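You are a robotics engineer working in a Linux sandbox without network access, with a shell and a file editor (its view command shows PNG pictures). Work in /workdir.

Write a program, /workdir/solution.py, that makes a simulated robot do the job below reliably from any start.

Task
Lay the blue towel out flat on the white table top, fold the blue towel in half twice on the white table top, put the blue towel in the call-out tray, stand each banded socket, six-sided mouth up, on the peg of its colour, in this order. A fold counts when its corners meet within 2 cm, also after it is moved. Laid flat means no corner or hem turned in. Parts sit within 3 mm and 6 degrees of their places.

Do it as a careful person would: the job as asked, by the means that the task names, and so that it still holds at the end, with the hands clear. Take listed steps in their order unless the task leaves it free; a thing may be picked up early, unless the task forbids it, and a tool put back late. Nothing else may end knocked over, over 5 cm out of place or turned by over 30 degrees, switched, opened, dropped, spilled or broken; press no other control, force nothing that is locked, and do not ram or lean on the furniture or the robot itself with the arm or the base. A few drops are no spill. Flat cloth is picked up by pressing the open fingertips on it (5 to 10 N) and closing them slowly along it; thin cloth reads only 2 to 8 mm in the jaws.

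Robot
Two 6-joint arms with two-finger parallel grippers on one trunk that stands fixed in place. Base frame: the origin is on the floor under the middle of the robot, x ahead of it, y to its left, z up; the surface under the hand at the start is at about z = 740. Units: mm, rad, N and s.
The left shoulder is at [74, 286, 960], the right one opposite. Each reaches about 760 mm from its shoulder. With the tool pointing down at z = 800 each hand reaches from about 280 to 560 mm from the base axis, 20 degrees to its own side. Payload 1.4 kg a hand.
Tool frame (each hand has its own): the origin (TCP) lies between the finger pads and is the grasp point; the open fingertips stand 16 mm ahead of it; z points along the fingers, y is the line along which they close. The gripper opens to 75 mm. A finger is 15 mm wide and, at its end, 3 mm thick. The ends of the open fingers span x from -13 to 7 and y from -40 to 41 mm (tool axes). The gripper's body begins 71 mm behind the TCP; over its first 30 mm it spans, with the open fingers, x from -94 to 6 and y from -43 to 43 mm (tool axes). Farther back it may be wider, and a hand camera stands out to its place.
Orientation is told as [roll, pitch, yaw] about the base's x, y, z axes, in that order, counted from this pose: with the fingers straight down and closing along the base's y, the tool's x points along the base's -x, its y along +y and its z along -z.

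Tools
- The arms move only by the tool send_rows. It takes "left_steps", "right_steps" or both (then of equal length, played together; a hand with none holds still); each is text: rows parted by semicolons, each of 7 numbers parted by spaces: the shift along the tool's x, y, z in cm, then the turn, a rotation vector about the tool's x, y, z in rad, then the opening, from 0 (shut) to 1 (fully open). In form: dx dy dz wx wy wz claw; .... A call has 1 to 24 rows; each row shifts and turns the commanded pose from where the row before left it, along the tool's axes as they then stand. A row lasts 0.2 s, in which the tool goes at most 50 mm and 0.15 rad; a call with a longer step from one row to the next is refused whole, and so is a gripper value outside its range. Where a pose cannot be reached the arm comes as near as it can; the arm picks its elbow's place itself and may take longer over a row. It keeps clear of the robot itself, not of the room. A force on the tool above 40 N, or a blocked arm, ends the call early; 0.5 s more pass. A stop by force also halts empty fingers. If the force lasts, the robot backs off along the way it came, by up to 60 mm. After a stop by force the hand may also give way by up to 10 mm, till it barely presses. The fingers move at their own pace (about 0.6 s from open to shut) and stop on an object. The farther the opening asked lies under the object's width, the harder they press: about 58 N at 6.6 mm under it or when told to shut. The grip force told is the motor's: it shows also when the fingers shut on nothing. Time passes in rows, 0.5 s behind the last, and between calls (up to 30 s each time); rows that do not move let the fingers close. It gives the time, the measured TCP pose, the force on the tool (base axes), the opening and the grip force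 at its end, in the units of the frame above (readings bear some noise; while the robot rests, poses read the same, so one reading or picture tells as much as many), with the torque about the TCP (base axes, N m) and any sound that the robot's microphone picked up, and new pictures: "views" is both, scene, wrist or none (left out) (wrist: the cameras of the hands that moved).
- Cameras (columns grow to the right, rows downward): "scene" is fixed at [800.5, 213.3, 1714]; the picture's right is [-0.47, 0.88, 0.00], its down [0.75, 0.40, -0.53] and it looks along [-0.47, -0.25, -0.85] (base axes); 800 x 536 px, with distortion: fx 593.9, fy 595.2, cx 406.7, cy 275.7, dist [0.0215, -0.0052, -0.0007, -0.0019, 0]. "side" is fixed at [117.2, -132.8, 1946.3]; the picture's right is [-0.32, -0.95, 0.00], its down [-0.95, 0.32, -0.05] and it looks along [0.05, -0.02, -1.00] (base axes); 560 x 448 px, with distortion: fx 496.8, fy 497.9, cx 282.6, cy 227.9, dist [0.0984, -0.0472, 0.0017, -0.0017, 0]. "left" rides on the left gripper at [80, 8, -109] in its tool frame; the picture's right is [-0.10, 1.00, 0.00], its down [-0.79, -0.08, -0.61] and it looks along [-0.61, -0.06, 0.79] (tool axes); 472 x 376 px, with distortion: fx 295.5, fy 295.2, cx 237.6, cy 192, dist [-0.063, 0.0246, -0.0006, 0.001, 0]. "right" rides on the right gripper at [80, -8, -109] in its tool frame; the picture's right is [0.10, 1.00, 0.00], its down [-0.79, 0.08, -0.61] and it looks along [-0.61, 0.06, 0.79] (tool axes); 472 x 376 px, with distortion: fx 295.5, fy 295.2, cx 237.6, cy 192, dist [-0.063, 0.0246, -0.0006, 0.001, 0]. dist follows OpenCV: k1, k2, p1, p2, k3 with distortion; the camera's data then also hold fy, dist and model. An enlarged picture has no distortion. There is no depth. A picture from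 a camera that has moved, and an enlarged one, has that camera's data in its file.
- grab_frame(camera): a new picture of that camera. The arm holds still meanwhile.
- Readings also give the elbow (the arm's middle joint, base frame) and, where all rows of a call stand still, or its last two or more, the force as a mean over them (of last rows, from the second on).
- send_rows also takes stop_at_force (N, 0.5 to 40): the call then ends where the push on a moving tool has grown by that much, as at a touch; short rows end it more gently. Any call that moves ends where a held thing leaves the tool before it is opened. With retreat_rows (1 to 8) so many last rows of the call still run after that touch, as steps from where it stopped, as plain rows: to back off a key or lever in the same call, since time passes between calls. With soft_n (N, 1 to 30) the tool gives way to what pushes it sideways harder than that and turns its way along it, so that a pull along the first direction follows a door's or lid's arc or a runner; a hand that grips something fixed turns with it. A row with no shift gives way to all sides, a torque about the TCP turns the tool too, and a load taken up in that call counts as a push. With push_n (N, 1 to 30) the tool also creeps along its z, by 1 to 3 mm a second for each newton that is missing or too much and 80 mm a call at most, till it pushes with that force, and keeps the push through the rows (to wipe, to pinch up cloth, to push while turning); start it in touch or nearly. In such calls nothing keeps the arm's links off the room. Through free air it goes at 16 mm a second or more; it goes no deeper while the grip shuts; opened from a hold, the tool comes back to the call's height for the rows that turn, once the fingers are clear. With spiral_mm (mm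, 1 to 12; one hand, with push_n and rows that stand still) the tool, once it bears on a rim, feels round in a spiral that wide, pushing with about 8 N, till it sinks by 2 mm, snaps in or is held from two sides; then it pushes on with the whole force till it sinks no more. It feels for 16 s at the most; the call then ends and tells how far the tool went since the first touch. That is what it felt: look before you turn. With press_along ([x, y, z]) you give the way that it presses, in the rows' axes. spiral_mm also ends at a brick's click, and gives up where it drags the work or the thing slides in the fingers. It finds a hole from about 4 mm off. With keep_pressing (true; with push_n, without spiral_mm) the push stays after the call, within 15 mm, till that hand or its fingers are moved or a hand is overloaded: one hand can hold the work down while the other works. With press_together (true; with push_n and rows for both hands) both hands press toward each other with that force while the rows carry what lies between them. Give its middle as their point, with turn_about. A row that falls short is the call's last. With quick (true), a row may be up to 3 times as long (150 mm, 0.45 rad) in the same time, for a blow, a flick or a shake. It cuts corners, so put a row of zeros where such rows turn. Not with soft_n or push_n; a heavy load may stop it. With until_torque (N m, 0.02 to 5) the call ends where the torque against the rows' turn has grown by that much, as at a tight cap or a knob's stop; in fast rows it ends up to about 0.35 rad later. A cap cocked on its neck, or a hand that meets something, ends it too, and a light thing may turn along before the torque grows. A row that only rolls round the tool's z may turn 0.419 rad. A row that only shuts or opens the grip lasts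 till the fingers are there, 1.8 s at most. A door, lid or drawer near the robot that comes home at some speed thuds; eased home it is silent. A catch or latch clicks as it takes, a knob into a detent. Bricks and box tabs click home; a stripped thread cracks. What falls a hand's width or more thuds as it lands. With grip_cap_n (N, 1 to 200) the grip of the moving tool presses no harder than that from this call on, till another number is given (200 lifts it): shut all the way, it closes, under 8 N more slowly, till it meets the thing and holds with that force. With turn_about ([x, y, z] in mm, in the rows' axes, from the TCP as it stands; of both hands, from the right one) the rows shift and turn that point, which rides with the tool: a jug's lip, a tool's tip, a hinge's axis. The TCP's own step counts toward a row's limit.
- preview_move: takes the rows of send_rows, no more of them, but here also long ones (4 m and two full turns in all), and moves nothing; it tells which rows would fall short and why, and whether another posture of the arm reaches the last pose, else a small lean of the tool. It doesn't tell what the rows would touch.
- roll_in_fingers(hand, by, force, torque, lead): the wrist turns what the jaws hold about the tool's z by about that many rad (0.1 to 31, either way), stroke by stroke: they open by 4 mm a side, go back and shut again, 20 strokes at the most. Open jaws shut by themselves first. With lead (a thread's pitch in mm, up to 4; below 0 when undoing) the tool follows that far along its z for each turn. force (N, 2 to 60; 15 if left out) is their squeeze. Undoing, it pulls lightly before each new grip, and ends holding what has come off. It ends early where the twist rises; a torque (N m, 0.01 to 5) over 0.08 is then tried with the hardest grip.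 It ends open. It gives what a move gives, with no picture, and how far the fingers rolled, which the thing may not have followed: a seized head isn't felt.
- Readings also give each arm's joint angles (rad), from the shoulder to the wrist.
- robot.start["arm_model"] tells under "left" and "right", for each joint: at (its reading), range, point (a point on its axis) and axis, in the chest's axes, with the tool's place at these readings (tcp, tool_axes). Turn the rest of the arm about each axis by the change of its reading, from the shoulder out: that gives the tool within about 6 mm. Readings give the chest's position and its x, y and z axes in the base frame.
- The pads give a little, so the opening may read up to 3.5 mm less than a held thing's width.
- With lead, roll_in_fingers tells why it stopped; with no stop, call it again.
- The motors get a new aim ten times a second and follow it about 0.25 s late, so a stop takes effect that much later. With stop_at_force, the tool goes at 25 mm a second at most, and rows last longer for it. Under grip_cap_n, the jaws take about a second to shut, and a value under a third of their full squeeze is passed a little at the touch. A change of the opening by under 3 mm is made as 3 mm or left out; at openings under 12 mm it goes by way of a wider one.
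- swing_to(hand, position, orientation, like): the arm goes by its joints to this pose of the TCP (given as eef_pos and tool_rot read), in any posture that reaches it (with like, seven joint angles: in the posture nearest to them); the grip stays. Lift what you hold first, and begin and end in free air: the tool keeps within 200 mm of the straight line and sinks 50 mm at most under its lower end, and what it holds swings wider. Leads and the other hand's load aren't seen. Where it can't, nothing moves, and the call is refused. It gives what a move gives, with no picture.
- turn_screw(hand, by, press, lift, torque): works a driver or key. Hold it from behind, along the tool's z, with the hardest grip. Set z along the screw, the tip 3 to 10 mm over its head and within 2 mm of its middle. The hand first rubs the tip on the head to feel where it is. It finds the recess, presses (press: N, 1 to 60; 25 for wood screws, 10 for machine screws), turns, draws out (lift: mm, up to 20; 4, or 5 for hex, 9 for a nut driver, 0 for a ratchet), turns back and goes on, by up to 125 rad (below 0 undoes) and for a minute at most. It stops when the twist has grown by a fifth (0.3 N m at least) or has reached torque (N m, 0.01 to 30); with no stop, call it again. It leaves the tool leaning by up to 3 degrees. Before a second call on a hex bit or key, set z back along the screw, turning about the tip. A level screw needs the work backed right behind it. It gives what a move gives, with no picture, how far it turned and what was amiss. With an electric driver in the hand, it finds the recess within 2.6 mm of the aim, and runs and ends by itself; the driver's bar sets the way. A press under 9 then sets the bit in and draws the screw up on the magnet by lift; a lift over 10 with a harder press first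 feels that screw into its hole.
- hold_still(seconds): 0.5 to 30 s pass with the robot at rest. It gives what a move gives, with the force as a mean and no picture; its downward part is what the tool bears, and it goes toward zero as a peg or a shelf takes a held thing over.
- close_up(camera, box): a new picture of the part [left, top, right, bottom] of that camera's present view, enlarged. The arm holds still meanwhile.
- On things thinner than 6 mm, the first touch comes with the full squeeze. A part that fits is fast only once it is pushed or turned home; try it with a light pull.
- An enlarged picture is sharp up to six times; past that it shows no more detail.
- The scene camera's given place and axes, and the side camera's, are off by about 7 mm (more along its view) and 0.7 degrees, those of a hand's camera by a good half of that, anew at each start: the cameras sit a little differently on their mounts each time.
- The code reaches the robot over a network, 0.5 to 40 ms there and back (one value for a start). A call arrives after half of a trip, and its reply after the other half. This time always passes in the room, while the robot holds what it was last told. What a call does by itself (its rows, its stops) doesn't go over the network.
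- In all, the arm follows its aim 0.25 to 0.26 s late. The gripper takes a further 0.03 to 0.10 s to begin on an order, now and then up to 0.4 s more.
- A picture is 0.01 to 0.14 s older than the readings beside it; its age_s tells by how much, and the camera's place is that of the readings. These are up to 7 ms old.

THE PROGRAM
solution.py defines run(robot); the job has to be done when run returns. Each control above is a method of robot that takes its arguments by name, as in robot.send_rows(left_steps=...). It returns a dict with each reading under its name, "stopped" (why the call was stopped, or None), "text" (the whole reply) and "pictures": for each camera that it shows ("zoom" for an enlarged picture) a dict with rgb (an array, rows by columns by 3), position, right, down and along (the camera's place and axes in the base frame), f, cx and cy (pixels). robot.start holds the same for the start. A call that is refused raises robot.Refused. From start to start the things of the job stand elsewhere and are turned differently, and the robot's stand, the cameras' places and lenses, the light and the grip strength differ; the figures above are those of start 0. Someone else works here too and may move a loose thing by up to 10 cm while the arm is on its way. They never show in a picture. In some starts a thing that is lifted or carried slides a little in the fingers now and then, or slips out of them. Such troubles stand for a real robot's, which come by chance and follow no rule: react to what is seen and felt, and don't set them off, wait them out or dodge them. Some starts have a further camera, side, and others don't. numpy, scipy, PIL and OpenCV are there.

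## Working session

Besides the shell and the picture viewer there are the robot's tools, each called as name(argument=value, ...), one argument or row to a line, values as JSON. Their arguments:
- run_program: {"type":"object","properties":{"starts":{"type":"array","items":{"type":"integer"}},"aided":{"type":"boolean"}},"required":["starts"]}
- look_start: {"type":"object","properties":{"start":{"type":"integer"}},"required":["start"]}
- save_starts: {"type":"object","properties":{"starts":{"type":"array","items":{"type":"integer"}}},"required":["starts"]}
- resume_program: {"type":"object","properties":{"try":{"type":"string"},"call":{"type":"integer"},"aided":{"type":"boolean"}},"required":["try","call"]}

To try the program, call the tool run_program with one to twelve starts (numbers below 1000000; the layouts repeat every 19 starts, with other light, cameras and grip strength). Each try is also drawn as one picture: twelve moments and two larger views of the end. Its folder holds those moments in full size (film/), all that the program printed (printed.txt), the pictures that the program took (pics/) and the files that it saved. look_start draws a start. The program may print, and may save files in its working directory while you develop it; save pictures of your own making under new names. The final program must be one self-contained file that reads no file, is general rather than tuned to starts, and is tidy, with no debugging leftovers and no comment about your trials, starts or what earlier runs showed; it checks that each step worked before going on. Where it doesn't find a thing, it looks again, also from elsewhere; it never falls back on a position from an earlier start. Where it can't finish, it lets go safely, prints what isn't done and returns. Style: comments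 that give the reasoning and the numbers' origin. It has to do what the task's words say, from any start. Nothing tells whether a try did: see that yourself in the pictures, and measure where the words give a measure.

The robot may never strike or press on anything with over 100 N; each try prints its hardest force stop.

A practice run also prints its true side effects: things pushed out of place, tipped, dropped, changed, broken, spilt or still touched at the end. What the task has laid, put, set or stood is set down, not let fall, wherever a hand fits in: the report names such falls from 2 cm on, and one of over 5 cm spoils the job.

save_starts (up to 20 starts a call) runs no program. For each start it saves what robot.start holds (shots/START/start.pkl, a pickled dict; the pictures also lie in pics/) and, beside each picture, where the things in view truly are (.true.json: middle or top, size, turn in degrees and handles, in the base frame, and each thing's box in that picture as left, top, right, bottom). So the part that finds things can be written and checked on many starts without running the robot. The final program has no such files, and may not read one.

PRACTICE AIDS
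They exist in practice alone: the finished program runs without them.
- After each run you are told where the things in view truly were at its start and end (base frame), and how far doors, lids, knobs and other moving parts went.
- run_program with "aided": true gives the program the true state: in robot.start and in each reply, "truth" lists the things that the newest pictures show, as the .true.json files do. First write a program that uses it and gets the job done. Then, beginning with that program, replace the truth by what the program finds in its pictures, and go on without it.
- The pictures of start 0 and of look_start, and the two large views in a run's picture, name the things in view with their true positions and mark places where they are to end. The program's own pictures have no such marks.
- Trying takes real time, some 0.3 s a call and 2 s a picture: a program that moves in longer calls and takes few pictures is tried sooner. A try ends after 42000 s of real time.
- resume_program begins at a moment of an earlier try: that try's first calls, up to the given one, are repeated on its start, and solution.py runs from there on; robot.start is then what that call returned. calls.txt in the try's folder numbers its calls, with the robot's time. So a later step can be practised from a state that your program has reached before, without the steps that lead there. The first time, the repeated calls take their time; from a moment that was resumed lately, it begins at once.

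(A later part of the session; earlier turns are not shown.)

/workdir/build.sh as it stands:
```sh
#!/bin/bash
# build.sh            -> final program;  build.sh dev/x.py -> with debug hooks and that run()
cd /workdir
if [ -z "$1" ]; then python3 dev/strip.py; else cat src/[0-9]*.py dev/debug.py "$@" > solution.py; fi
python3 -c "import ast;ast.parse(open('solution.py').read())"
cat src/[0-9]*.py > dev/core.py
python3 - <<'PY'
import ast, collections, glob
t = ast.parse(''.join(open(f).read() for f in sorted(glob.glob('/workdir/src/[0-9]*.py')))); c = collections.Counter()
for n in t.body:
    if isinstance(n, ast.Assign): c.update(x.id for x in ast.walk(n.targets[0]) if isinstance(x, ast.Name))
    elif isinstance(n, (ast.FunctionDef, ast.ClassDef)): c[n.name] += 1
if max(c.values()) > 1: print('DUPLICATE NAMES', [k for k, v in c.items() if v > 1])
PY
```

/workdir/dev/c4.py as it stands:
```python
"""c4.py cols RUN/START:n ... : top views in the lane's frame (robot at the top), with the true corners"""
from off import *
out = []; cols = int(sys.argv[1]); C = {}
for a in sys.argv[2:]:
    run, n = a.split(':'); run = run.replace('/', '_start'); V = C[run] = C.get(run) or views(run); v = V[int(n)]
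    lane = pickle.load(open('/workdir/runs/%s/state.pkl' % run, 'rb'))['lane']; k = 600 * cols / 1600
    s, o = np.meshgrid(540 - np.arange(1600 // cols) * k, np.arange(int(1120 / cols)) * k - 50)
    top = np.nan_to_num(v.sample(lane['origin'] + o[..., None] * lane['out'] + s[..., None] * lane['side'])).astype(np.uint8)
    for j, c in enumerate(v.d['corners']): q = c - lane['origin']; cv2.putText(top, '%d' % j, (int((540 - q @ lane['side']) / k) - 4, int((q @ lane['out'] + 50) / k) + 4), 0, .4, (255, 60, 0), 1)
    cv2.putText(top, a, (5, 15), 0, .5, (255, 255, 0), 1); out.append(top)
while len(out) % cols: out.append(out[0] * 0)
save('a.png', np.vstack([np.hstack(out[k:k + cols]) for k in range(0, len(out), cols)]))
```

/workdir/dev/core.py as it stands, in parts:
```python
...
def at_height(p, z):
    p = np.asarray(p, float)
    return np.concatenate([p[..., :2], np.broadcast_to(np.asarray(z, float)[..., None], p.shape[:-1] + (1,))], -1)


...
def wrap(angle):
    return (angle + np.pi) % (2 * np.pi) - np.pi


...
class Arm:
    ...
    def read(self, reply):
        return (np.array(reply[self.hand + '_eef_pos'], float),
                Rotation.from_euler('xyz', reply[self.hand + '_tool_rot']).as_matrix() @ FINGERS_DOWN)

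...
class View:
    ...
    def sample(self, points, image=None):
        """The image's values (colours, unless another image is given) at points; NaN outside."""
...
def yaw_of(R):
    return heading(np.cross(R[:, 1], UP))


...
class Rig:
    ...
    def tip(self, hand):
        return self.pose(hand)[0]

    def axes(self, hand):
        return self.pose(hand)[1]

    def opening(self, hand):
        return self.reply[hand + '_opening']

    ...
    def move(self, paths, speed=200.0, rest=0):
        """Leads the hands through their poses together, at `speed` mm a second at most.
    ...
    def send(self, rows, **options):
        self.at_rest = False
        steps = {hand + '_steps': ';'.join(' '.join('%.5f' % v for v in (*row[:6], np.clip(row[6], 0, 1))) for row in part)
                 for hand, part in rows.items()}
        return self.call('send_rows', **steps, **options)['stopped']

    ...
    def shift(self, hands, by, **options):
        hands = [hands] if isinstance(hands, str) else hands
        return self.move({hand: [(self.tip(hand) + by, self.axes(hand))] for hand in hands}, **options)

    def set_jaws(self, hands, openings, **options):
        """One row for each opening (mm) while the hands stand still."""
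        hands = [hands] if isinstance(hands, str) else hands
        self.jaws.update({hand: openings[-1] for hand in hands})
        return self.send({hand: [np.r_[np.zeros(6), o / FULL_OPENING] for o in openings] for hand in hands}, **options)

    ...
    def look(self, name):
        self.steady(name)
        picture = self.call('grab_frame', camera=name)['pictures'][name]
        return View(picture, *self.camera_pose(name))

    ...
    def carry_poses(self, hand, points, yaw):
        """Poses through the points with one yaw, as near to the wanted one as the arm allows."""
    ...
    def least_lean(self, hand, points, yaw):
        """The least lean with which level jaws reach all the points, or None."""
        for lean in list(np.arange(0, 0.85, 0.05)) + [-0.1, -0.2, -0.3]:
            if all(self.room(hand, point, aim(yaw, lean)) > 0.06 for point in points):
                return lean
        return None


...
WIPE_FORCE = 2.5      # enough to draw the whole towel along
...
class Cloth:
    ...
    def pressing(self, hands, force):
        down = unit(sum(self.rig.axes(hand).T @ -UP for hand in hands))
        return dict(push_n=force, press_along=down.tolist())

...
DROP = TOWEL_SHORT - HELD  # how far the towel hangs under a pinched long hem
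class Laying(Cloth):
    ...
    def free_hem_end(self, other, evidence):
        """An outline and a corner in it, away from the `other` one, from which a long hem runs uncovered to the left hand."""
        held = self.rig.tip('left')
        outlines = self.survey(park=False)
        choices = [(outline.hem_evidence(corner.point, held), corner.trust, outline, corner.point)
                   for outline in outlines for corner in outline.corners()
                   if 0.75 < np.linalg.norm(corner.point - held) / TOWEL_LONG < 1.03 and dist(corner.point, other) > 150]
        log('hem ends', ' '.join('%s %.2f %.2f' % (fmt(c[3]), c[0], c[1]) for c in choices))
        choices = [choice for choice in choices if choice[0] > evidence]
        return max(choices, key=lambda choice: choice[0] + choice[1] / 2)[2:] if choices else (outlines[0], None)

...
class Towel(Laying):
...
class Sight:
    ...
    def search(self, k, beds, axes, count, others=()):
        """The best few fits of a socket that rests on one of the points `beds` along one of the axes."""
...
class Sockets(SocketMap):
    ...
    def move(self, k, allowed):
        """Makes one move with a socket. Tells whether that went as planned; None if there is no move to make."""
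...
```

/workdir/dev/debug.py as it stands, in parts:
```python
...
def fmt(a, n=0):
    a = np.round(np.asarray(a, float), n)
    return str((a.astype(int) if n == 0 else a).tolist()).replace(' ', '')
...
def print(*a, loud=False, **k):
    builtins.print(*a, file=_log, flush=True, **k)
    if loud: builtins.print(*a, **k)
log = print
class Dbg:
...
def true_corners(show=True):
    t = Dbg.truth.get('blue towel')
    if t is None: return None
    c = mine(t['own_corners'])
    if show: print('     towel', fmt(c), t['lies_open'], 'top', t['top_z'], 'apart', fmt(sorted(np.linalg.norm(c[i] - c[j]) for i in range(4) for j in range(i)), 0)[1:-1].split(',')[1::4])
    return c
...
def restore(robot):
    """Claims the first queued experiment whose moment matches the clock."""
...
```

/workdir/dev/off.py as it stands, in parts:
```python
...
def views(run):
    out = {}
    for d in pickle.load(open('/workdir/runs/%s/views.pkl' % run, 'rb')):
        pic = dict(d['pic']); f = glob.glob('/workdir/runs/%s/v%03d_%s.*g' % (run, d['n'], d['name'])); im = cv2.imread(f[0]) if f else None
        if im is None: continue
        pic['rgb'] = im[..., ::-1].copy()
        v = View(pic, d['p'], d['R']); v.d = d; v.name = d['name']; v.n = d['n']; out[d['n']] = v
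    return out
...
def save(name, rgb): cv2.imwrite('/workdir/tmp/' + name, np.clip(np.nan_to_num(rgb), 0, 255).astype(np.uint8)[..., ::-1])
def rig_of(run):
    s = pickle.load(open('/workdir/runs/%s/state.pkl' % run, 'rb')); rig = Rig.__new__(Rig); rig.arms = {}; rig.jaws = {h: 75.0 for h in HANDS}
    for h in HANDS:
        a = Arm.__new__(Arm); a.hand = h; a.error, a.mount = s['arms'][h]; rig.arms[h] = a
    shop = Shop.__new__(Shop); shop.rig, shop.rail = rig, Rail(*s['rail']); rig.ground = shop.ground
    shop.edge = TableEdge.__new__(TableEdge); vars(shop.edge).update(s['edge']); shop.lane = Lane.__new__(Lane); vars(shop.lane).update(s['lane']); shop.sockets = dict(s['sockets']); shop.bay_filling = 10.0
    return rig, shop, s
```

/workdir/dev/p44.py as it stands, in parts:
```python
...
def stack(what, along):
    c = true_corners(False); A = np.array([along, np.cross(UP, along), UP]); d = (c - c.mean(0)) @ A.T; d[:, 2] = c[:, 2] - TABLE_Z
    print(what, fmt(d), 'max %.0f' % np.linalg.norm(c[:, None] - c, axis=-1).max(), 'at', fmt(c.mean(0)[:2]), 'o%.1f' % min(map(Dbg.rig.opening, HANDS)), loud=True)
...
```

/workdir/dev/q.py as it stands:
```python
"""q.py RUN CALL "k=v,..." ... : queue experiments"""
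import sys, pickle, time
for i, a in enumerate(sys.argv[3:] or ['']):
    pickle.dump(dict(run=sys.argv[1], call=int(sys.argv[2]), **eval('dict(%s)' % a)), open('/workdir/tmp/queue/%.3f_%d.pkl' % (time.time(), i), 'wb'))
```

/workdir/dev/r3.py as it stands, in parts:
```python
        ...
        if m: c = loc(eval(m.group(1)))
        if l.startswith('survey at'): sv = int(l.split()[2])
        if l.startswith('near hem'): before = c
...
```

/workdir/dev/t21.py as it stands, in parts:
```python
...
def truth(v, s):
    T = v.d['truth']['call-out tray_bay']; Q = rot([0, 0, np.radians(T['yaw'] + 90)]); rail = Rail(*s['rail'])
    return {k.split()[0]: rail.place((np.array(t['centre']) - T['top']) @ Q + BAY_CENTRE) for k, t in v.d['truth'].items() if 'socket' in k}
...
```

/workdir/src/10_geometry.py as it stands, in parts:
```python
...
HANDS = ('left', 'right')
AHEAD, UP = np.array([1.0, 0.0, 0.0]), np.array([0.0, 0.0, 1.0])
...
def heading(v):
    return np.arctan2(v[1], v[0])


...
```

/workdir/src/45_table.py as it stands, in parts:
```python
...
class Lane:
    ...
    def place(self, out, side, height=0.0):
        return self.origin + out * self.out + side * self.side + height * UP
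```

resume_program(
  try="131_start89",
  call=371,
  aided=true,
)

```text
start 89: the program ran to its end; ended at 787 s after 19 calls; force stops 0; side effects: none; picture: runs/132_start89/film.png
truly, at the start (base frame, mm): blue towel middle [362.0, -282.0, 760.0], its own corners [[497.0, -248.0, 755.0], [409.0, -260.0, 741.0], [243.0, -347.0, 742.0], [333.0, -198.0, 741.0]], 23% lying open; white table top top [304.0, -474.0, 740.0], turned 45.0 degrees; call-out tray top [678.0, -70.0, 744.0], turned -135.0 degrees; red banded socket middle [608.0, 201.0, 755.0], turned 121.0 degrees; blue banded socket middle [469.0, 46.0, 755.0], turned -42.0 degrees; green banded socket middle [338.0, -8.0, 755.0], turned -171.0 degrees; yellow banded socket middle [526.0, 123.0, 755.0], turned -68.0 degrees; purple banded socket middle [464.0, 126.0, 755.0], turned -116.0 degrees; orange banded socket middle [631.0, 239.0, 755.0], turned 50.0 degrees; white banded socket middle [596.0, 149.0, 755.0], turned -78.0 degrees; black banded socket middle [512.0, 65.0, 755.0], turned -125.0 degrees; pink banded socket middle [541.0, 192.0, 755.0], turned 120.0 degrees; call-out tray middle [654.0, -46.0, 754.0], turned -135.0 degrees
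truly, at the end (base frame, mm): blue towel middle [274.0, -340.0, 745.0], its own corners [[238.0, -120.0, 741.0], [350.0, -135.0, 741.0], [410.0, -556.0, 741.0], [203.0, -541.0, 742.0]], 76% lying open; white table top top [304.0, -474.0, 740.0], turned 45.0 degrees; call-out tray top [678.0, -70.0, 744.0], turned -135.0 degrees; red banded socket middle [608.0, 201.0, 755.0], turned 121.0 degrees; blue banded socket middle [469.0, 46.0, 755.0], turned -42.0 degrees; green banded socket middle [338.0, -8.0, 755.0], turned -171.0 degrees; yellow banded socket middle [526.0, 123.0, 755.0], turned -68.0 degrees; purple banded socket middle [464.0, 126.0, 755.0], turned -116.0 degrees; orange banded socket middle [631.0, 239.0, 755.0], turned 50.0 degrees; white banded socket middle [596.0, 149.0, 755.0], turned -78.0 degrees; black banded socket middle [512.0, 65.0, 755.0], turned -125.0 degrees; pink banded socket middle [541.0, 192.0, 755.0], turned 120.0 degrees
EXP {'run': '131_start89', 'call': 371, 'mode': 'old'}
wiped 374 [243,-226,753] lean 0.47 o55.8 top 758.0 [[226,-195,741],[476,-217,741],[445,-648,741],[227,-622,741]]
lifted 378 [255,-212,802] lean 0.40 o56.1 top 801.0 [[230,-181,786],[471,-213,741],[437,-637,741],[229,-611,743]]
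up 382 [256,-211,870] lean 0.40 o74.9 top 870.0 [[215,-176,856],[430,-170,741],[428,-601,741],[222,-585,743]]
up 386 [255,-210,974] lean 0.50 o74.9 top 786.0 [[239,-117,741],[351,-132,741],[412,-553,741],[205,-538,742]]
shut 390 [255,-210,974] lean 0.50 o0.0 top 786.0 [[239,-117,741],[351,-132,741],[412,-553,741],[205,-538,742]]
```

```bash
cd /workdir/runs/132_start89; ls | tr '\n' ' '; python3 - <<'EOF'
import cv2, glob, numpy as np
L = sorted(glob.glob('v*_left.jpg'))[:4]; S = sorted(glob.glob('v*_scene.jpg'))[:4]
cv2.imwrite('/workdir/tmp/a.png', np.vstack([np.hstack([cv2.resize(cv2.imread(f), (400, 300)) for f in fs]) for fs in (L, S)]))
EOF
```

```text
calls.txt film film.png log.txt pics printed.txt solution.py state.pkl v373_left.jpg v374_scene.jpg v377_left.jpg v378_scene.jpg v381_left.jpg v382_scene.jpg v385_left.jpg v386_scene.jpg v389_left.jpg v390_scene.jpg views.pkl 
```

View /workdir/tmp/a.png

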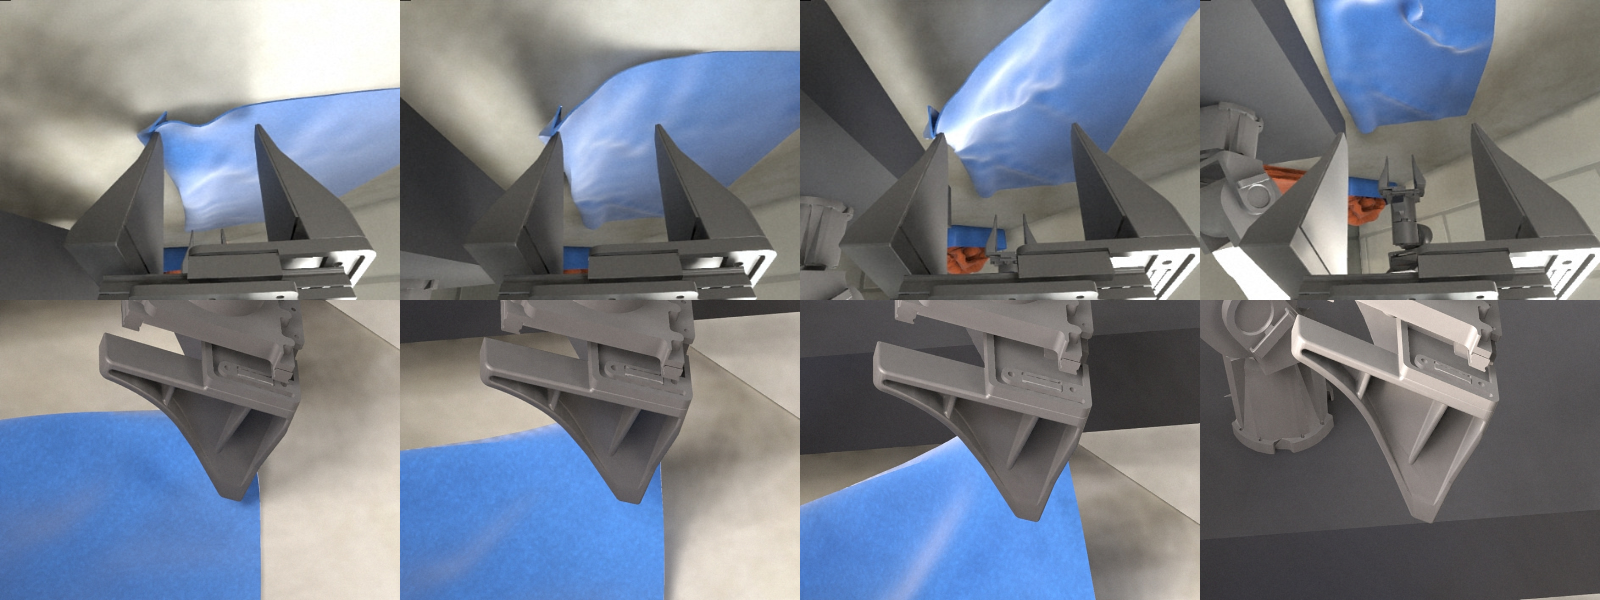

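```bash
cd /workdir/dev
cat > p47.py <<'EOF'
def see(t, what):
    rig = t.rig; c = rig.tip('left')
    rig.look('left')
    print(what, Dbg.n, fmt(c), 'o%.1f' % rig.opening('left'), 'top', Dbg.truth['blue towel']['top_z'], fmt(true_corners(False)[[0, 3]]), loud=True)
@guarded
def run(robot):
    rig, shop, q = restore(robot); t = Towel(shop); lane = shop.lane
    if q['mode'] == 'strip':
        rows = {}
        for hand in HANDS:
            R = rig.axes(hand); axis = R.T @ np.cross(UP, lane.out)
            rows[hand] = [np.r_[0, 0, 0, 0.05 * axis, 56 / 75]] * 4 + [np.r_[R.T @ (-2.4 * lane.out) / 10, 0, 0, 0, (56 + 4.75 * k) / 75] for k in range(1, 5)] + [np.r_[np.zeros(6), 1]] * 2
        rig.jaws.update(left=75.0, right=75.0); rig.send(rows, **t.pressing(HANDS, WIPE_FORCE))
        print('tilt', [round(float((rig.axes(h)[:, 1] * np.sign(rig.axes(h)[:, 1] @ lane.out))[2]), 2) for h in HANDS], loud=True)
        see(t, 'stripped')
    if q['mode'] == 'axial':
        rig.move({hand: [(rig.tip(hand) + by, rig.axes(hand)) for by in (-25 * rig.axes(hand)[:, 2], -70 * rig.axes(hand)[:, 2] + 20 * lane.out)] for hand in HANDS}, speed=120)
    elif q['mode'] == 'jerk':
        rig.send({hand: [np.r_[rig.axes(hand).T @ (90 * UP + 15 * lane.out) / 10, 0, 0, 0, 56 / 75]] for hand in HANDS}, quick=True)
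    elif q['mode'] == 'flutter':
        rig.shift(HANDS, 15 * UP); rig.set_jaws(HANDS, [30, 30, 75, 75, 30, 30, 75, 75]); rig.shift(HANDS, 45 * UP + 20 * lane.out)
    else:
        rig.move({hand: [(rig.tip(hand) + by, rig.axes(hand)) for by in (20 * UP, 60 * UP + 20 * lane.out)] for hand in HANDS}, speed=120)
    see(t, 'lifted')
EOF
cd ..; ./build.sh dev/p47.py; cd dev; python3 q.py 131_start89 371 "mode='strip'" "mode='axial'" "mode='jerk'"; grep -n "def trailing" -A8 ../src/10_geometry.py; grep -n "def aim" -A6 ../src/10_geometry.py
```

```text
63:def trailing(R, forward, angle):
64-    """Tool axes tilted so that the fingers point back against the way that the hand goes."""
65-    return rot(np.cross(UP, forward) * angle) @ R
66-
67-
68-# Link lengths and joint ranges as robot.start["arm_model"] gives them. The joints are taken as
69-# base turn, shoulder, elbow, wrist pitch, wrist yaw and roll.
70-SHOULDER = {'left': np.array([60.0, 300.0, 960.0]), 'right': np.array([60.0, -300.0, 960.0])}
71-SHOULDER_OUT, UPPER_ARM, FOREARM, FOREARM_BEND, WRIST = 20.0, 264.0, 252.24, 0.2402, 74.0
58:def aim(yaw, lean=0.0):
59-    """Tool axes with the fingers leaning from straight down toward `yaw`; the jaws close level."""
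60-    return rot([0, 0, yaw]) @ rot([0, -lean, 0]) @ FINGERS_DOWN
61-
62-
63-def trailing(R, forward, angle):
64-    """Tool axes tilted so that the fingers point back against the way that the hand goes."""
```

resume_program(
  try="131_start89",
  call=371,
  aided=true,
)

```text
start 89: the program ran to its end; ended at 782 s after 6 calls; force stops 0; side effects: blue towel is still touched; picture: runs/133_start89/film.png
truly, at the start (base frame, mm): blue towel middle [362.0, -282.0, 760.0], its own corners [[497.0, -248.0, 755.0], [409.0, -260.0, 741.0], [243.0, -347.0, 742.0], [333.0, -198.0, 741.0]], 23% lying open; white table top top [304.0, -474.0, 740.0], turned 45.0 degrees; call-out tray top [678.0, -70.0, 744.0], turned -135.0 degrees; red banded socket middle [608.0, 201.0, 755.0], turned 121.0 degrees; blue banded socket middle [469.0, 46.0, 755.0], turned -42.0 degrees; green banded socket middle [338.0, -8.0, 755.0], turned -171.0 degrees; yellow banded socket middle [526.0, 123.0, 755.0], turned -68.0 degrees; purple banded socket middle [464.0, 126.0, 755.0], turned -116.0 degrees; orange banded socket middle [631.0, 239.0, 755.0], turned 50.0 degrees; white banded socket middle [596.0, 149.0, 755.0], turned -78.0 degrees; black banded socket middle [512.0, 65.0, 755.0], turned -125.0 degrees; pink banded socket middle [541.0, 192.0, 755.0], turned 120.0 degrees; call-out tray middle [654.0, -46.0, 754.0], turned -135.0 degrees
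truly, at the end (base frame, mm): blue towel middle [305.0, -409.0, 747.0], its own corners [[202.0, -182.0, 790.0], [457.0, -211.0, 741.0], [429.0, -637.0, 741.0], [222.0, -614.0, 744.0]], 88% lying open; white table top top [304.0, -474.0, 740.0], turned 45.0 degrees; call-out tray top [678.0, -70.0, 744.0], turned -135.0 degrees; red banded socket middle [608.0, 201.0, 755.0], turned 121.0 degrees; blue banded socket middle [469.0, 46.0, 755.0], turned -42.0 degrees; green banded socket middle [338.0, -8.0, 755.0], turned -171.0 degrees; yellow banded socket middle [526.0, 123.0, 755.0], turned -68.0 degrees; purple banded socket middle [464.0, 126.0, 755.0], turned -116.0 degrees; orange banded socket middle [631.0, 239.0, 755.0], turned 50.0 degrees; white banded socket middle [596.0, 149.0, 755.0], turned -78.0 degrees; black banded socket middle [512.0, 65.0, 755.0], turned -125.0 degrees; pink banded socket middle [541.0, 192.0, 755.0], turned 120.0 degrees; call-out tray middle [654.0, -46.0, 754.0], turned -135.0 degrees; orange t-shirt middle [41.0, -1015.0, 790.0], its own corners (two of the hem, then the upper outer ends) [[1.0, -915.0, 746.0], [11.0, -951.0, 745.0], [-56.0, -975.0, 774.0], [-46.0, -965.0, 748.0]], the middle of its top edge [67.0, -1072.0, 822.0], 12% lying open
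EXP {'run': '131_start89', 'call': 371, 'mode': 'strip'}
tilt [-0.1, -0.12]
stripped 374 [231,-221,753] o73.9 top 759.0 [[205,-189,741],[221,-626,741]]
lifted 377 [243,-211,806] o74.9 top 808.0 [[203,-179,790],[224,-611,744]]
```

resume_program(
  try="131_start89",
  call=371,
  aided=true,
)

```text
start 89: the program ran to its end; ended at 779 s after 3 calls; force stops 0; side effects: blue towel is still touched; picture: runs/134_start89/film.png
truly, at the start (base frame, mm): blue towel middle [362.0, -282.0, 760.0], its own corners [[497.0, -248.0, 755.0], [409.0, -260.0, 741.0], [243.0, -347.0, 742.0], [333.0, -198.0, 741.0]], 23% lying open; white table top top [304.0, -474.0, 740.0], turned 45.0 degrees; call-out tray top [678.0, -70.0, 744.0], turned -135.0 degrees; red banded socket middle [608.0, 201.0, 755.0], turned 121.0 degrees; blue banded socket middle [469.0, 46.0, 755.0], turned -42.0 degrees; green banded socket middle [338.0, -8.0, 755.0], turned -171.0 degrees; yellow banded socket middle [526.0, 123.0, 755.0], turned -68.0 degrees; purple banded socket middle [464.0, 126.0, 755.0], turned -116.0 degrees; orange banded socket middle [631.0, 239.0, 755.0], turned 50.0 degrees; white banded socket middle [596.0, 149.0, 755.0], turned -78.0 degrees; black banded socket middle [512.0, 65.0, 755.0], turned -125.0 degrees; pink banded socket middle [541.0, 192.0, 755.0], turned 120.0 degrees; call-out tray middle [654.0, -46.0, 754.0], turned -135.0 degrees
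truly, at the end (base frame, mm): blue towel middle [304.0, -382.0, 746.0], its own corners [[224.0, -154.0, 790.0], [465.0, -191.0, 741.0], [416.0, -616.0, 741.0], [212.0, -584.0, 745.0]], 88% lying open; white table top top [304.0, -474.0, 740.0], turned 45.0 degrees; call-out tray top [678.0, -70.0, 744.0], turned -135.0 degrees; red banded socket middle [608.0, 201.0, 755.0], turned 121.0 degrees; blue banded socket middle [469.0, 46.0, 755.0], turned -42.0 degrees; green banded socket middle [338.0, -8.0, 755.0], turned -171.0 degrees; yellow banded socket middle [526.0, 123.0, 755.0], turned -68.0 degrees; purple banded socket middle [464.0, 126.0, 755.0], turned -116.0 degrees; orange banded socket middle [631.0, 239.0, 755.0], turned 50.0 degrees; white banded socket middle [596.0, 149.0, 755.0], turned -78.0 degrees; black banded socket middle [512.0, 65.0, 755.0], turned -125.0 degrees; pink banded socket middle [541.0, 192.0, 755.0], turned 120.0 degrees; call-out tray middle [654.0, -46.0, 754.0], turned -135.0 degrees; orange t-shirt middle [41.0, -1015.0, 790.0], its own corners (two of the hem, then the upper outer ends) [[1.0, -915.0, 746.0], [11.0, -951.0, 745.0], [-56.0, -975.0, 774.0], [-46.0, -965.0, 748.0]], the middle of its top edge [67.0, -1072.0, 822.0], 12% lying open
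EXP {'run': '131_start89', 'call': 371, 'mode': 'axial'}
lifted 374 [248,-182,805] o56.1 top 805.0 [[225,-151,790],[214,-581,745]]
```

resume_program(
  try="131_start89",
  call=371,
  aided=true,
)

```text
start 89: the program ran to its end; ended at 778 s after 3 calls; force stops 0; side effects: blue towel is still touched; picture: runs/135_start89/film.png
truly, at the start (base frame, mm): blue towel middle [362.0, -282.0, 760.0], its own corners [[497.0, -248.0, 755.0], [409.0, -260.0, 741.0], [243.0, -347.0, 742.0], [333.0, -198.0, 741.0]], 23% lying open; white table top top [304.0, -474.0, 740.0], turned 45.0 degrees; call-out tray top [678.0, -70.0, 744.0], turned -135.0 degrees; red banded socket middle [608.0, 201.0, 755.0], turned 121.0 degrees; blue banded socket middle [469.0, 46.0, 755.0], turned -42.0 degrees; green banded socket middle [338.0, -8.0, 755.0], turned -171.0 degrees; yellow banded socket middle [526.0, 123.0, 755.0], turned -68.0 degrees; purple banded socket middle [464.0, 126.0, 755.0], turned -116.0 degrees; orange banded socket middle [631.0, 239.0, 755.0], turned 50.0 degrees; white banded socket middle [596.0, 149.0, 755.0], turned -78.0 degrees; black banded socket middle [512.0, 65.0, 755.0], turned -125.0 degrees; pink banded socket middle [541.0, 192.0, 755.0], turned 120.0 degrees; call-out tray middle [654.0, -46.0, 754.0], turned -135.0 degrees
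truly, at the end (base frame, mm): blue towel middle [310.0, -399.0, 749.0], its own corners [[223.0, -181.0, 818.0], [458.0, -198.0, 741.0], [432.0, -627.0, 741.0], [227.0, -604.0, 743.0]], 87% lying open; white table top top [304.0, -474.0, 740.0], turned 45.0 degrees; call-out tray top [678.0, -70.0, 744.0], turned -135.0 degrees; red banded socket middle [608.0, 201.0, 755.0], turned 121.0 degrees; blue banded socket middle [469.0, 46.0, 755.0], turned -42.0 degrees; green banded socket middle [338.0, -8.0, 755.0], turned -171.0 degrees; yellow banded socket middle [526.0, 123.0, 755.0], turned -68.0 degrees; purple banded socket middle [464.0, 126.0, 755.0], turned -116.0 degrees; orange banded socket middle [631.0, 239.0, 755.0], turned 50.0 degrees; white banded socket middle [596.0, 149.0, 755.0], turned -78.0 degrees; black banded socket middle [512.0, 65.0, 755.0], turned -125.0 degrees; pink banded socket middle [541.0, 192.0, 755.0], turned 120.0 degrees; call-out tray middle [654.0, -46.0, 754.0], turned -135.0 degrees; orange t-shirt middle [41.0, -1015.0, 790.0], its own corners (two of the hem, then the upper outer ends) [[1.0, -915.0, 746.0], [11.0, -951.0, 745.0], [-56.0, -975.0, 774.0], [-46.0, -965.0, 748.0]], the middle of its top edge [67.0, -1072.0, 822.0], 12% lying open
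EXP {'run': '131_start89', 'call': 371, 'mode': 'jerk'}
lifted 374 [252,-211,832] o56.1 top 833.0 [[224,-178,818],[229,-601,743]]
```

```bash
cd /workdir/dev; cat > r4.py <<'EOF'
from off import *
for s in (57, 71, 60, 66, 81, 83, 89):
    rig, shop, st = rig_of('131_start%d' % s); lane = shop.lane; out = []
    for o in (130, 200, 230, 260, 280, 300, 320):
        ls = [rig.least_lean(h, [lane.place(o, side), lane.place(o, side, 40)], heading(lane.side)) for h, side in (('left', 15), ('right', 410))]
        out.append('%d:%s' % (o, '/'.join('-' if l is None else '%.2f' % l for l in ls)))
    print(s, fmt(lane.origin), '%.2f' % heading(lane.out), lane.depth, ' '.join(out))
EOF
python3 r4.py; sed -n 1,40p ../src/45_table.py; sed -n 68,148p ../src/10_geometry.py
```

```text
57 [195,-140,742] 0.05 414.0 130:0.15/0.00 200:0.35/0.00 230:0.40/0.00 260:0.50/0.00 280:0.60/0.00 300:-/0.10 320:-/0.25
71 [195,0,742] 0.00 414.0 130:0.00/0.00 200:0.00/0.00 230:0.00/0.00 260:0.05/0.00 280:0.15/0.00 300:0.25/0.00 320:0.40/0.00
60 [195,-180,742] -0.10 364.0 130:0.40/0.00 200:0.60/0.00 230:-/0.00 260:-/0.00 280:-/0.00 300:-/0.05 320:-/0.15
66 [195,-180,742] -0.10 359.0 130:0.40/0.00 200:-/0.00 230:-/0.00 260:-/0.00 280:-/0.00 300:-/0.05 320:-/0.15
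81 [195,-250,742] 0.00 324.0 130:0.60/0.00 200:-/0.00 230:-/0.10 260:-/0.25 280:-/0.35 300:-/0.45 320:-/0.55
83 [195,-170,742] -0.10 359.0 130:0.35/0.00 200:0.60/0.00 230:-/0.00 260:-/0.00 280:-/0.00 300:-/0.00 320:-/0.15
89 [195,-210,742] 0.00 364.0 130:0.45/0.00 200:0.65/0.00 230:-/0.00 260:-/0.10 280:-/0.20 300:-/0.30 320:-/0.40


# ----------------------------------------------------------------------------------------------
# The room on the table
# ----------------------------------------------------------------------------------------------

SOCKET_BERTH = 65.0  # between a socket's middle and the cloth, as the hanging towel swings and flares
LONGEST_RUN = 410.0  # the towel's width, and some 110 mm over which it is drawn smooth


class TableEdge:
    """The table's front edge: the one long line before the tray that all views put in the same place."""

    def __init__(self, rail, views):
        """`views` have their poses in the rail's frame."""
        across, along = np.arange(-380.0, -80), np.arange(-420.0, 200, 8)
        best = (-1.0, 0.0, 0.0)
        for slant in np.arange(-0.2, 0.201, 0.01):  # the tray may stand some 10 degrees askew
            points = at_height(np.stack(np.broadcast_arrays(across + slant * along[:, None], along[:, None]), -1), TABLE_Z - RAIL_Z)
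            votes = 0
            for view in views:
                light = np.log(20 + view.sample(points).mean(-1))
                slope = np.abs(ndimage.gaussian_filter1d(light, 1.5, order=1, axis=1))
                line = np.nan_to_num(np.minimum(slope, 0.015)).mean(0)
                votes = votes + ndimage.maximum_filter1d(line - ndimage.median_filter(line, 31), 5)
            votes = votes * (np.abs(across - across.mean()) < 130)  # the filters fail at the ends
            best = max(best, (votes.max(), across[votes.argmax()], slant))
        self.point = rail.place([best[1], 0, 0])
        self.inward = rail.R @ unit([1, -best[2], 0])

    def depth(self, points):
        return (np.asarray(points, float) - self.point) @ self.inward


class Lane:
    """Where the towel is laid out: from its near left corner, `out` runs away from the robot and
    `side` to the right. The left hand holds the left end, the right hand the right end."""

    def __init__(self, rail, edge, sockets):
        x, y, yaw = (a.reshape(-1, 1) for a in np.meshgrid(np.arange(195.0, 400, 10), np.arange(-450.0, 450, 10),
# Link lengths and joint ranges as robot.start["arm_model"] gives them. The joints are taken as
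# base turn, shoulder, elbow, wrist pitch, wrist yaw and roll.
SHOULDER = {'left': np.array([60.0, 300.0, 960.0]), 'right': np.array([60.0, -300.0, 960.0])}
SHOULDER_OUT, UPPER_ARM, FOREARM, FOREARM_BEND, WRIST = 20.0, 264.0, 252.24, 0.2402, 74.0
WRIST_TO_TCP = np.array([43.6, 0.0, 166.5])
# The elbow is kept 0.25 rad from straight, which costs 4 mm of reach: a stretched arm cannot tell forces.
JOINT_LOW = np.array([-2.58, -1.535, FOREARM_BEND + 0.25, -1.535, -1.535, -2.059])
JOINT_HIGH = np.array([2.58, 2.059, 3.054, 1.535, 1.535, 2.059])


def chain(hand, q):
    """Places of shoulder, elbow, wrist pitch, wrist yaw and TCP, and the tool's axes."""
    R = rot([0, 0, q[0]])
    points = [SHOULDER[hand] + R[:, 0] * SHOULDER_OUT]
    for length, pitch in ((UPPER_ARM, q[1]), (FOREARM, q[1] + q[2] - FOREARM_BEND), (WRIST, q[1] + q[2] + q[3])):
        points.append(points[-1] + length * (np.sin(pitch) * R[:, 0] + np.cos(pitch) * UP))
    R = R @ rot([0, q[1] + q[2] + q[3], 0]) @ rot([-q[4], 0, 0]) @ rot([0, 0, q[5]])
    return np.array(points + [points[-1] + R @ WRIST_TO_TCP]), R


def joints_for(hand, p, R):
    """Closed-form inverse of chain(), elbow up. Out of reach, the elbow comes out past its stop."""
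    w = p - R @ WRIST_TO_TCP - SHOULDER[hand]
    turn = heading(w)
    out, side, z = toward(turn), toward(turn + np.pi / 2), R[:, 2]
    pitch = np.arctan2(z @ out, z[2]) % (2 * np.pi)
    r, h = w @ out - SHOULDER_OUT - WRIST * np.sin(pitch), w[2] - WRIST * np.cos(pitch)
    c = (r * r + h * h - UPPER_ARM ** 2 - FOREARM ** 2) / (2 * UPPER_ARM * FOREARM)
    bend = np.arccos(max(c, -1.0)) if c <= 1 else 1 - c
    shoulder = np.arctan2(r, h) - np.arctan2(FOREARM * np.sin(bend), UPPER_ARM + FOREARM * np.cos(bend))
    x0 = out * np.cos(pitch) - UP * np.sin(pitch)
    return np.array([turn, shoulder, bend + FOREARM_BEND, pitch - shoulder - bend - FOREARM_BEND,
                     np.arcsin(np.clip(z @ side, -1, 1)), np.arctan2(R[:, 0] @ np.cross(z, x0), R[:, 0] @ x0)])


class Arm:
    """Converts between what the motors read and where the hand truly is.

    The task says that the two differ by millimetres and 2 to 6 degrees. That is modelled by a zero
    error of each joint, sag of the three pitch joints in step with the hand's lever about them,
    a shift of the whole arm and an error of the camera's mount. `error` holds these 18 numbers.
    """
    SPREAD = np.r_[0.02, 0.02, 0.02, 0.05, 0.05, 0.05,  # joint zeros, rad
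                   0.02, 0.02, 0.02,                    # sag, rad per metre of lever
                   2.0, 2.0, 2.0,                       # shift, mm
                   3.0, 3.0, 4.0, 0.006, 0.006, 0.006]  # mount: "a good half" of 7 mm and 0.7 degrees
    USUAL = np.r_[np.zeros(6), 0.02, 0.02, 0.02, np.zeros(9)]

    def __init__(self, hand, start):
        self.hand = hand
        self.error = self.USUAL.copy()
        p, R = self.read(start)
        view = View(start['pictures'][hand])
        self.mount = R.T @ (view.p - p), R.T @ view.R

    def read(self, reply):
        return (np.array(reply[self.hand + '_eef_pos'], float),
                Rotation.from_euler('xyz', reply[self.hand + '_tool_rot']).as_matrix() @ FINGERS_DOWN)

    def joint_error(self, q, error):
        points, _ = chain(self.hand, q)
        levers = (points[4] - points[:3]) @ toward(q[0]) / 1000
        return error[:6] + np.r_[0, error[6:9] * levers, 0, 0]

    def true_pose(self, q, error=None):
        error = self.error if error is None else error
        points, R = chain(self.hand, q + self.joint_error(q, error))
        return points[4] + error[9:12], R

    def motor_joints(self, p, R):
        q = joints_for(self.hand, p - self.error[9:12], R)
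        return q - self.joint_error(q - self.error[:6], self.error)

    def camera_in_tool(self, error=None):
        error = self.error if error is None else error
        return self.mount[0] + error[12:15], rot(error[15:18]) @ self.mount[1]

    def camera_pose(self, q, error=None):
        p, R = self.true_pose(q, error)
        place, axes = self.camera_in_tool(error)
        return p + R @ place, R @ axes
```

```bash
cd /workdir/dev; cat > r5.py <<'EOF'
from off import *
for s in (71, 57, 83, 89, 81):
    rig, shop, st = rig_of('131_start%d' % s); lane = shop.lane; A = np.array([lane.out, lane.side, UP])
    last = min(lane.depth - 40, 290); first = lane.depth; l2 = max(first - 290, 90); touch = first - l2 - 190
    for name, way in (('out', [(10, 310), (10, 265), (145, 170), (last, 75), (last - 40, 20)]), ('in', [(first, DROP + 40), (first, DROP + 18), (first - touch, DROP - 30), (l2 + 40, 62), (l2, 50)])):
        for h, side in (('left', 15), ('right', 400)):
            P = rig.carry_poses(h, [lane.place(o, side, u) for o, u in way], heading(lane.side))
            print(s, name, h[0], ' '.join('%s z%s y%.1f' % (fmt((p - lane.origin) @ A.T), fmt(R[:, 2] @ A[:2].T, 1), wrap(yaw_of(R) - heading(lane.side))) for p, R in P[1:]))
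EOF
python3 r5.py
cat > r6.py <<'EOF'
"""outward lays: hanging corners relative to the hands, and where the near corners came to lie against the outline"""
import sys, glob, re, pickle, numpy as np
for run in sys.argv[1:]:
  for d in sorted(glob.glob('/workdir/runs/%s_start*' % run)):
    L = open(d + '/log.txt').read().split('\n'); lane = pickle.load(open(d + '/state.pkl', 'rb'))['lane']; A = np.array([lane['out'], lane['side'], [0, 0, 1]])
    loc = lambda p: (np.array(p, float) - lane['origin']) @ A.T; f = lambda a: ','.join('%.0f' % v for v in a)
    cur = None; tips = {}; out = []; prev = '-'
    for i, l in enumerate(L):
        if l.startswith('  #'):
            for h, p, o in re.findall(r'([lr]) (\[[-\d,]+\]) F\S+ o([\d.]+)', l): tips[h] = loc(eval(p))
        m = re.search(r'towel (\[\[\S+\]\])', l)
        if m: c = loc(eval(m.group(1)))
        if l.startswith('lowest'): prev = 'A'; cur = None
        if cur and l.startswith('near hem'):
            e = loc(eval(l.split()[2])); out.append(cur + '%s(%s)' % (f(e[:, 0]), f(np.linalg.norm(c[order] - e, axis=1)))); cur = None
        if l.startswith('LAY'):
            cur = None
            if l.split()[1] == 'outward' and l.split()[2] not in ('None', 'False'):
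                a, b = (int(np.linalg.norm(c - tips[h], axis=1).argmin()) for h in 'lr'); order = [a ^ 1, b ^ 1]
                cur = '%s%d[%s]' % (prev, order[0], f(c[order, 0] - tips['l'][0]))
            prev = l.split()[1][0]
    print(d.split('start')[1], 'd%d' % lane['depth'], ' '.join(out))
EOF
python3 r6.py 124 131
```

```text
71 out l [10,15,265] z[0.0,0.1] y0.0 [145,15,170] z[0.0,0.0] y0.0 [290,15,75] z[0.1,0.1] y0.0 [250,15,20] z[0.0,0.0] y0.0
71 out r [10,400,265] z[0.1,0.1] y0.0 [145,400,170] z[0.0,0.0] y0.0 [290,400,75] z[0.0,0.0] y0.0 [250,400,20] z[0.0,0.0] y0.0
71 in l [414,15,254] z[0.6,0.4] y0.2 [314,15,206] z[0.3,0.2] y0.0 [164,15,62] z[0.0,0.0] y0.0 [124,15,50] z[0.0,0.0] y0.0
71 in r [414,400,254] z[0.5,0.1] y0.0 [314,400,206] z[0.1,0.0] y0.0 [164,400,62] z[0.0,0.0] y0.0 [124,400,50] z[0.0,0.0] y0.0
57 out l [10,15,265] z[0.1,0.3] y0.0 [145,15,170] z[0.2,0.3] y0.0 [290,15,75] z[0.3,0.4] y0.1 [250,15,20] z[0.2,0.3] y0.0
57 out r [10,400,265] z[0.0,0.0] y0.0 [145,400,170] z[0.0,0.0] y0.0 [290,400,75] z[0.0,0.0] y0.0 [250,400,20] z[0.0,0.0] y0.0
57 in l [414,15,254] z[0.7,0.6] y0.3 [314,15,206] z[0.4,0.5] y0.1 [164,15,62] z[0.1,0.2] y0.0 [124,15,50] z[0.1,0.1] y0.0
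57 in r [414,400,254] z[0.6,0.3] y0.1 [314,400,206] z[0.3,0.1] y0.0 [164,400,62] z[0.0,0.0] y0.0 [124,400,50] z[0.0,0.0] y0.0
83 out l [10,15,265] z[0.2,0.4] y0.0 [145,15,170] z[0.3,0.4] y0.1 [290,15,75] z[0.5,0.5] y0.1 [250,15,20] z[0.4,0.4] y0.1
83 out r [10,400,265] z[0.0,0.1] y0.0 [145,400,170] z[0.0,0.0] y0.0 [290,400,75] z[0.0,0.0] y0.0 [250,400,20] z[0.0,0.0] y0.0
83 in l [359,15,254] z[0.7,0.6] y0.4 [280,15,206] z[0.5,0.5] y0.2 [130,15,62] z[0.2,0.2] y0.0 [90,15,50] z[0.1,0.2] y0.0
83 in r [359,400,254] z[0.4,0.2] y0.1 [280,400,206] z[0.2,0.1] y0.0 [130,400,62] z[0.0,0.0] y0.0 [90,400,50] z[0.0,0.0] y0.0
89 out l [10,15,265] z[0.2,0.5] y0.0 [145,15,170] z[0.2,0.5] y0.1 [290,15,75] z[0.4,0.5] y0.1 [250,15,20] z[0.4,0.5] y0.1
89 out r [10,400,265] z[0.1,0.1] y0.0 [145,400,170] z[0.0,0.0] y0.0 [290,400,75] z[0.1,0.1] y0.0 [250,400,20] z[0.0,0.0] y0.0
89 in l [364,15,254] z[0.6,0.7] y0.4 [280,15,206] z[0.5,0.6] y0.2 [130,15,62] z[0.2,0.4] y0.0 [90,15,50] z[0.1,0.3] y0.0
89 in r [364,400,254] z[0.5,0.3] y0.1 [280,400,206] z[0.2,0.2] y0.0 [130,400,62] z[0.0,0.0] y0.0 [90,400,50] z[0.0,0.0] y0.0
81 out l [10,15,265] z[0.2,0.6] y0.1 [145,15,170] z[0.3,0.6] y0.1 [284,15,75] z[0.5,0.6] y0.2 [244,15,20] z[0.4,0.6] y0.2
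81 out r [10,400,265] z[0.1,0.2] y0.0 [145,400,170] z[0.0,0.0] y0.0 [284,400,75] z[0.2,0.2] y0.0 [244,400,20] z[0.1,0.1] y0.0
81 in l [324,15,254] z[0.6,0.7] y0.4 [280,15,206] z[0.5,0.7] y0.3 [130,15,62] z[0.2,0.5] y0.1 [90,15,50] z[0.2,0.4] y0.0
81 in r [324,400,254] z[0.4,0.3] y0.1 [280,400,206] z[0.3,0.3] y0.0 [130,400,62] z[0.0,0.0] y0.0 [90,400,50] z[0.0,0.0] y0.0
19 d414 A3[-25,-22]87,155(16,6) i2[7,27]107,123(2,15) i3[23,22]109,108(10,5) o2[45,24]103,114(1,14)
20 d414 A1[-12,17]180,99(3,2) i0[34,39]107,105(2,2)
25 d414 A3[13,-14]82,97(2,4) i2[43,13]98,101(9,2)
27 d414 A1[-40,-21]157,111(18,4) i0[28,22]100,110(1,3)
29 d354 A3[-29,9]130,101(1,6) i2[11,18]107,113(5,4)
30 d414 A1[-13,14]116,117(19,2) A3[-7,-13]42,102(1,7) i2[10,12]92,112(4,5)
32 d364 A1[-2,3]127,90(10,5) i0[27,31]159,99(1,5)
33 d414 A1[4,8]185,97(12,5) i0[0,15]81,104(1,5)
34 d414 
35 d414 A0[10,7]41,74(2,5) i1[42,18]100,146(2,4) o0[50,28]105,100(2,3) A2[-3,-2]63,90(1,3) i3[28,11]107,131(5,3) o2[19,18]108,110(2,3) A3[-11,7]128,131(25,7) o2[-2,-0]100,103(2,17)
36 d414 A0[3,-14]161,85(2,3)
37 d414 A2[-12,35]122,119(75,16) o3[44,25]160,134(1,1) A0[-0,24]84,150(1,2) i1[24,50]107,109(24,3) o0[13,34]121,116(2,1) i1[25,47]116,107(26,1) o0[38,60]136,138(17,17) i1[-6,33]149,155(22,1) o0[21,48]129,141(17,16) A1[-30,-11]137,128(22,2) i0[62,43]140,139(18,17) o1[-10,39]164,142(25,3) A1[-20,79]87,139(25,44) o0[12,39]138,177(18,23) i1[5,12]157,138(33,2)
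40 d414 A3[1,-24]70,102(7,13) i2[14,22]103,103(1,10) i3[40,23]97,100(3,12) i2[38,46]97,102(3,8) i3[35,15]94,103(3,12)
42 d414 A1[-24,30]100,92(17,17) i0[13,31]99,116(15,20) i1[33,18]123,132(14,6) o0[17,28]107,109(4,28) i1[3,28]121,157(12,16) o0[48,33]105,135(1,14) i1[10,29]101,109(9,16)
47 d359 
50 d414 
57 d414 A3[-15,-18]157,166(4,5) i2[35,35]104,112(1,15) A1[-26,-3]76,100(14,4) i0[26,31]119,111(4,4)
60 d364 A3[-7,3]87,91(64,4) o2[40,9]115,93(2,4)
66 d359 A0[32,10]55,90(1,19) i1[12,4]147,135(18,4) o0[-6,19]117,127(1,16)
71 d414 A3[-1,-25]118,86(2,4) o2[1,-2]91,84(4,3)
72 d414 A1[-26,-0]81,117(15,3) i0[11,10]92,108(2,2)
81 d324 A3[12,12]112,137(16,47) A2[4,25]63,76(14,24) o3[39,1]99,119(18,17) o2[5,18]75,102(4,11)
83 d359 A3[48,-28]162,101(18,6) i2[9,16]122,112(2,14) i3[30,1]175,150(18,34) o2[25,16]155,137(15,18) A3[-19,-17]136,99(17,9) i2[25,31]240,123(1,18) o3[22,2]133,90(37,6)
89 d364 A1[30,5]130,118(1,5) i0[36,20]114,123(3,14) i1[0,12]140,154(9,16) o0[1,7]102,141(16,16) i1[11,48]132,162(6,7) o0[22,9]118,126(15,15)
```

```bash
cd /workdir/runs; for r in 133 134 135; do stat -c '%y %n' ${r}_start89/{solution.py,calls.txt} | cut -c12-19,36-; done; for s in 89 57 83 42; do echo $s; grep -B3 "^LAY outward" 131_start$s/log.txt | grep "^  #" | cut -c1-16 | tr '\n' ' '; echo; done
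```

```text
12:37:50 133_start89/solution.py
00:00:00 133_start89/calls.txt
12:39:02 134_start89/solution.py
00:00:00 134_start89/calls.txt
12:40:04 135_start89/solution.py
00:00:00 135_start89/calls.txt
89
  #117 t222 r12    #170 t340 r11    #221 t460 r12    #245 t511 r10    #305 t628 r11    #331 t684 r12  
57
  #149 t277 r12    #203 t388 r11    #359 t684 r6 l   #360 t685 r2 l   #361 t686 r3 l   #441 t826 r2 l   #442 t827 r2 l   #443 t828 r3 l   #488 t913 r2 l   #489 t914 r2 l   #490 t915 r3 l   #553 t1024 r6    #554 t1026 r2    #555 t1027 r3    #589 t1093 r1    #647 t1215 r12   #717 t1342 r11 
83
  #138 t244 r3 l   #139 t246 r7 l   #140 t247 r1 r   #192 t356 r6 l   #193 t357 r2 l   #194 t358 r3 l   #252 t474 r12    #307 t597 r12    #380 t737 r12    #407 t799 r12    #448 t883 r24    #449 t886 r11    #456 t901 r24    #457 t904 r11    #553 t1079 r12   #606 t1191 r11   #630 t1242 r11 
42
  #114 t238 r12    #212 t453 r12    #348 t728 r10    #392 t825 r12    #502 t1054 r12   #540 t1135 r10   #623 t1320 r12   #664 t1416 r12 
```

```bash
cd /workdir/dev; cat > r7.py <<'EOF'
"""first surveys under a diagonal: evidence for both hems"""
from off import *
import re
cases = []
for d in sorted(glob.glob('/workdir/runs/131_start*') + glob.glob('/workdir/runs/124_start3[057]')):
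    run = d.split('/')[-1]; L = open(d + '/log.txt').read().split('\n'); V = None; k = 0
    for l in L:
        if l.startswith('lowest'): k = 0
        if l.startswith('survey at'): n = int(l.split()[2])
        if l.startswith('hem ends'):
            k += 1
            if k == 1 and len(l) > 12:
                V = V or views(run); cases.append((run, n, [V[j] for j in (n - 1, n) if j in V and V[j].name in ('scene', 'side')], rig_of(run)[1].rail))
pickle.dump(cases, open('../tmp/diag.pkl', 'wb'))
out = []
for run, n, vs, rail in cases:
    v = vs[-1]; m = (v.d['poses']['left'][0] + v.d['poses']['right'][0]) / 2; y, x = np.meshgrid(np.arange(-133, 133) * 1.6, np.arange(-15, 165) * 1.6)
    top = np.nan_to_num(v.sample(at_height(m, 743) + np.stack([x, y, 0 * x], -1))); b = top[..., 2]; top = top + 4 * (b - ndimage.gaussian_filter(b, 4))[..., None]
    top = np.clip(top, 0, 255).astype(np.uint8); cv2.putText(top, '%s:%d' % (run[9:], n), (5, 172), 0, .5, (255, 0, 0), 1); out.append(top)
while len(out) % 6: out.append(out[0] * 0)
save('a.png', np.vstack([np.hstack(out[k:k + 6]) for k in range(0, len(out), 6)])); print(len(cases))
EOF
python3 r7.py
```

```text
28
```

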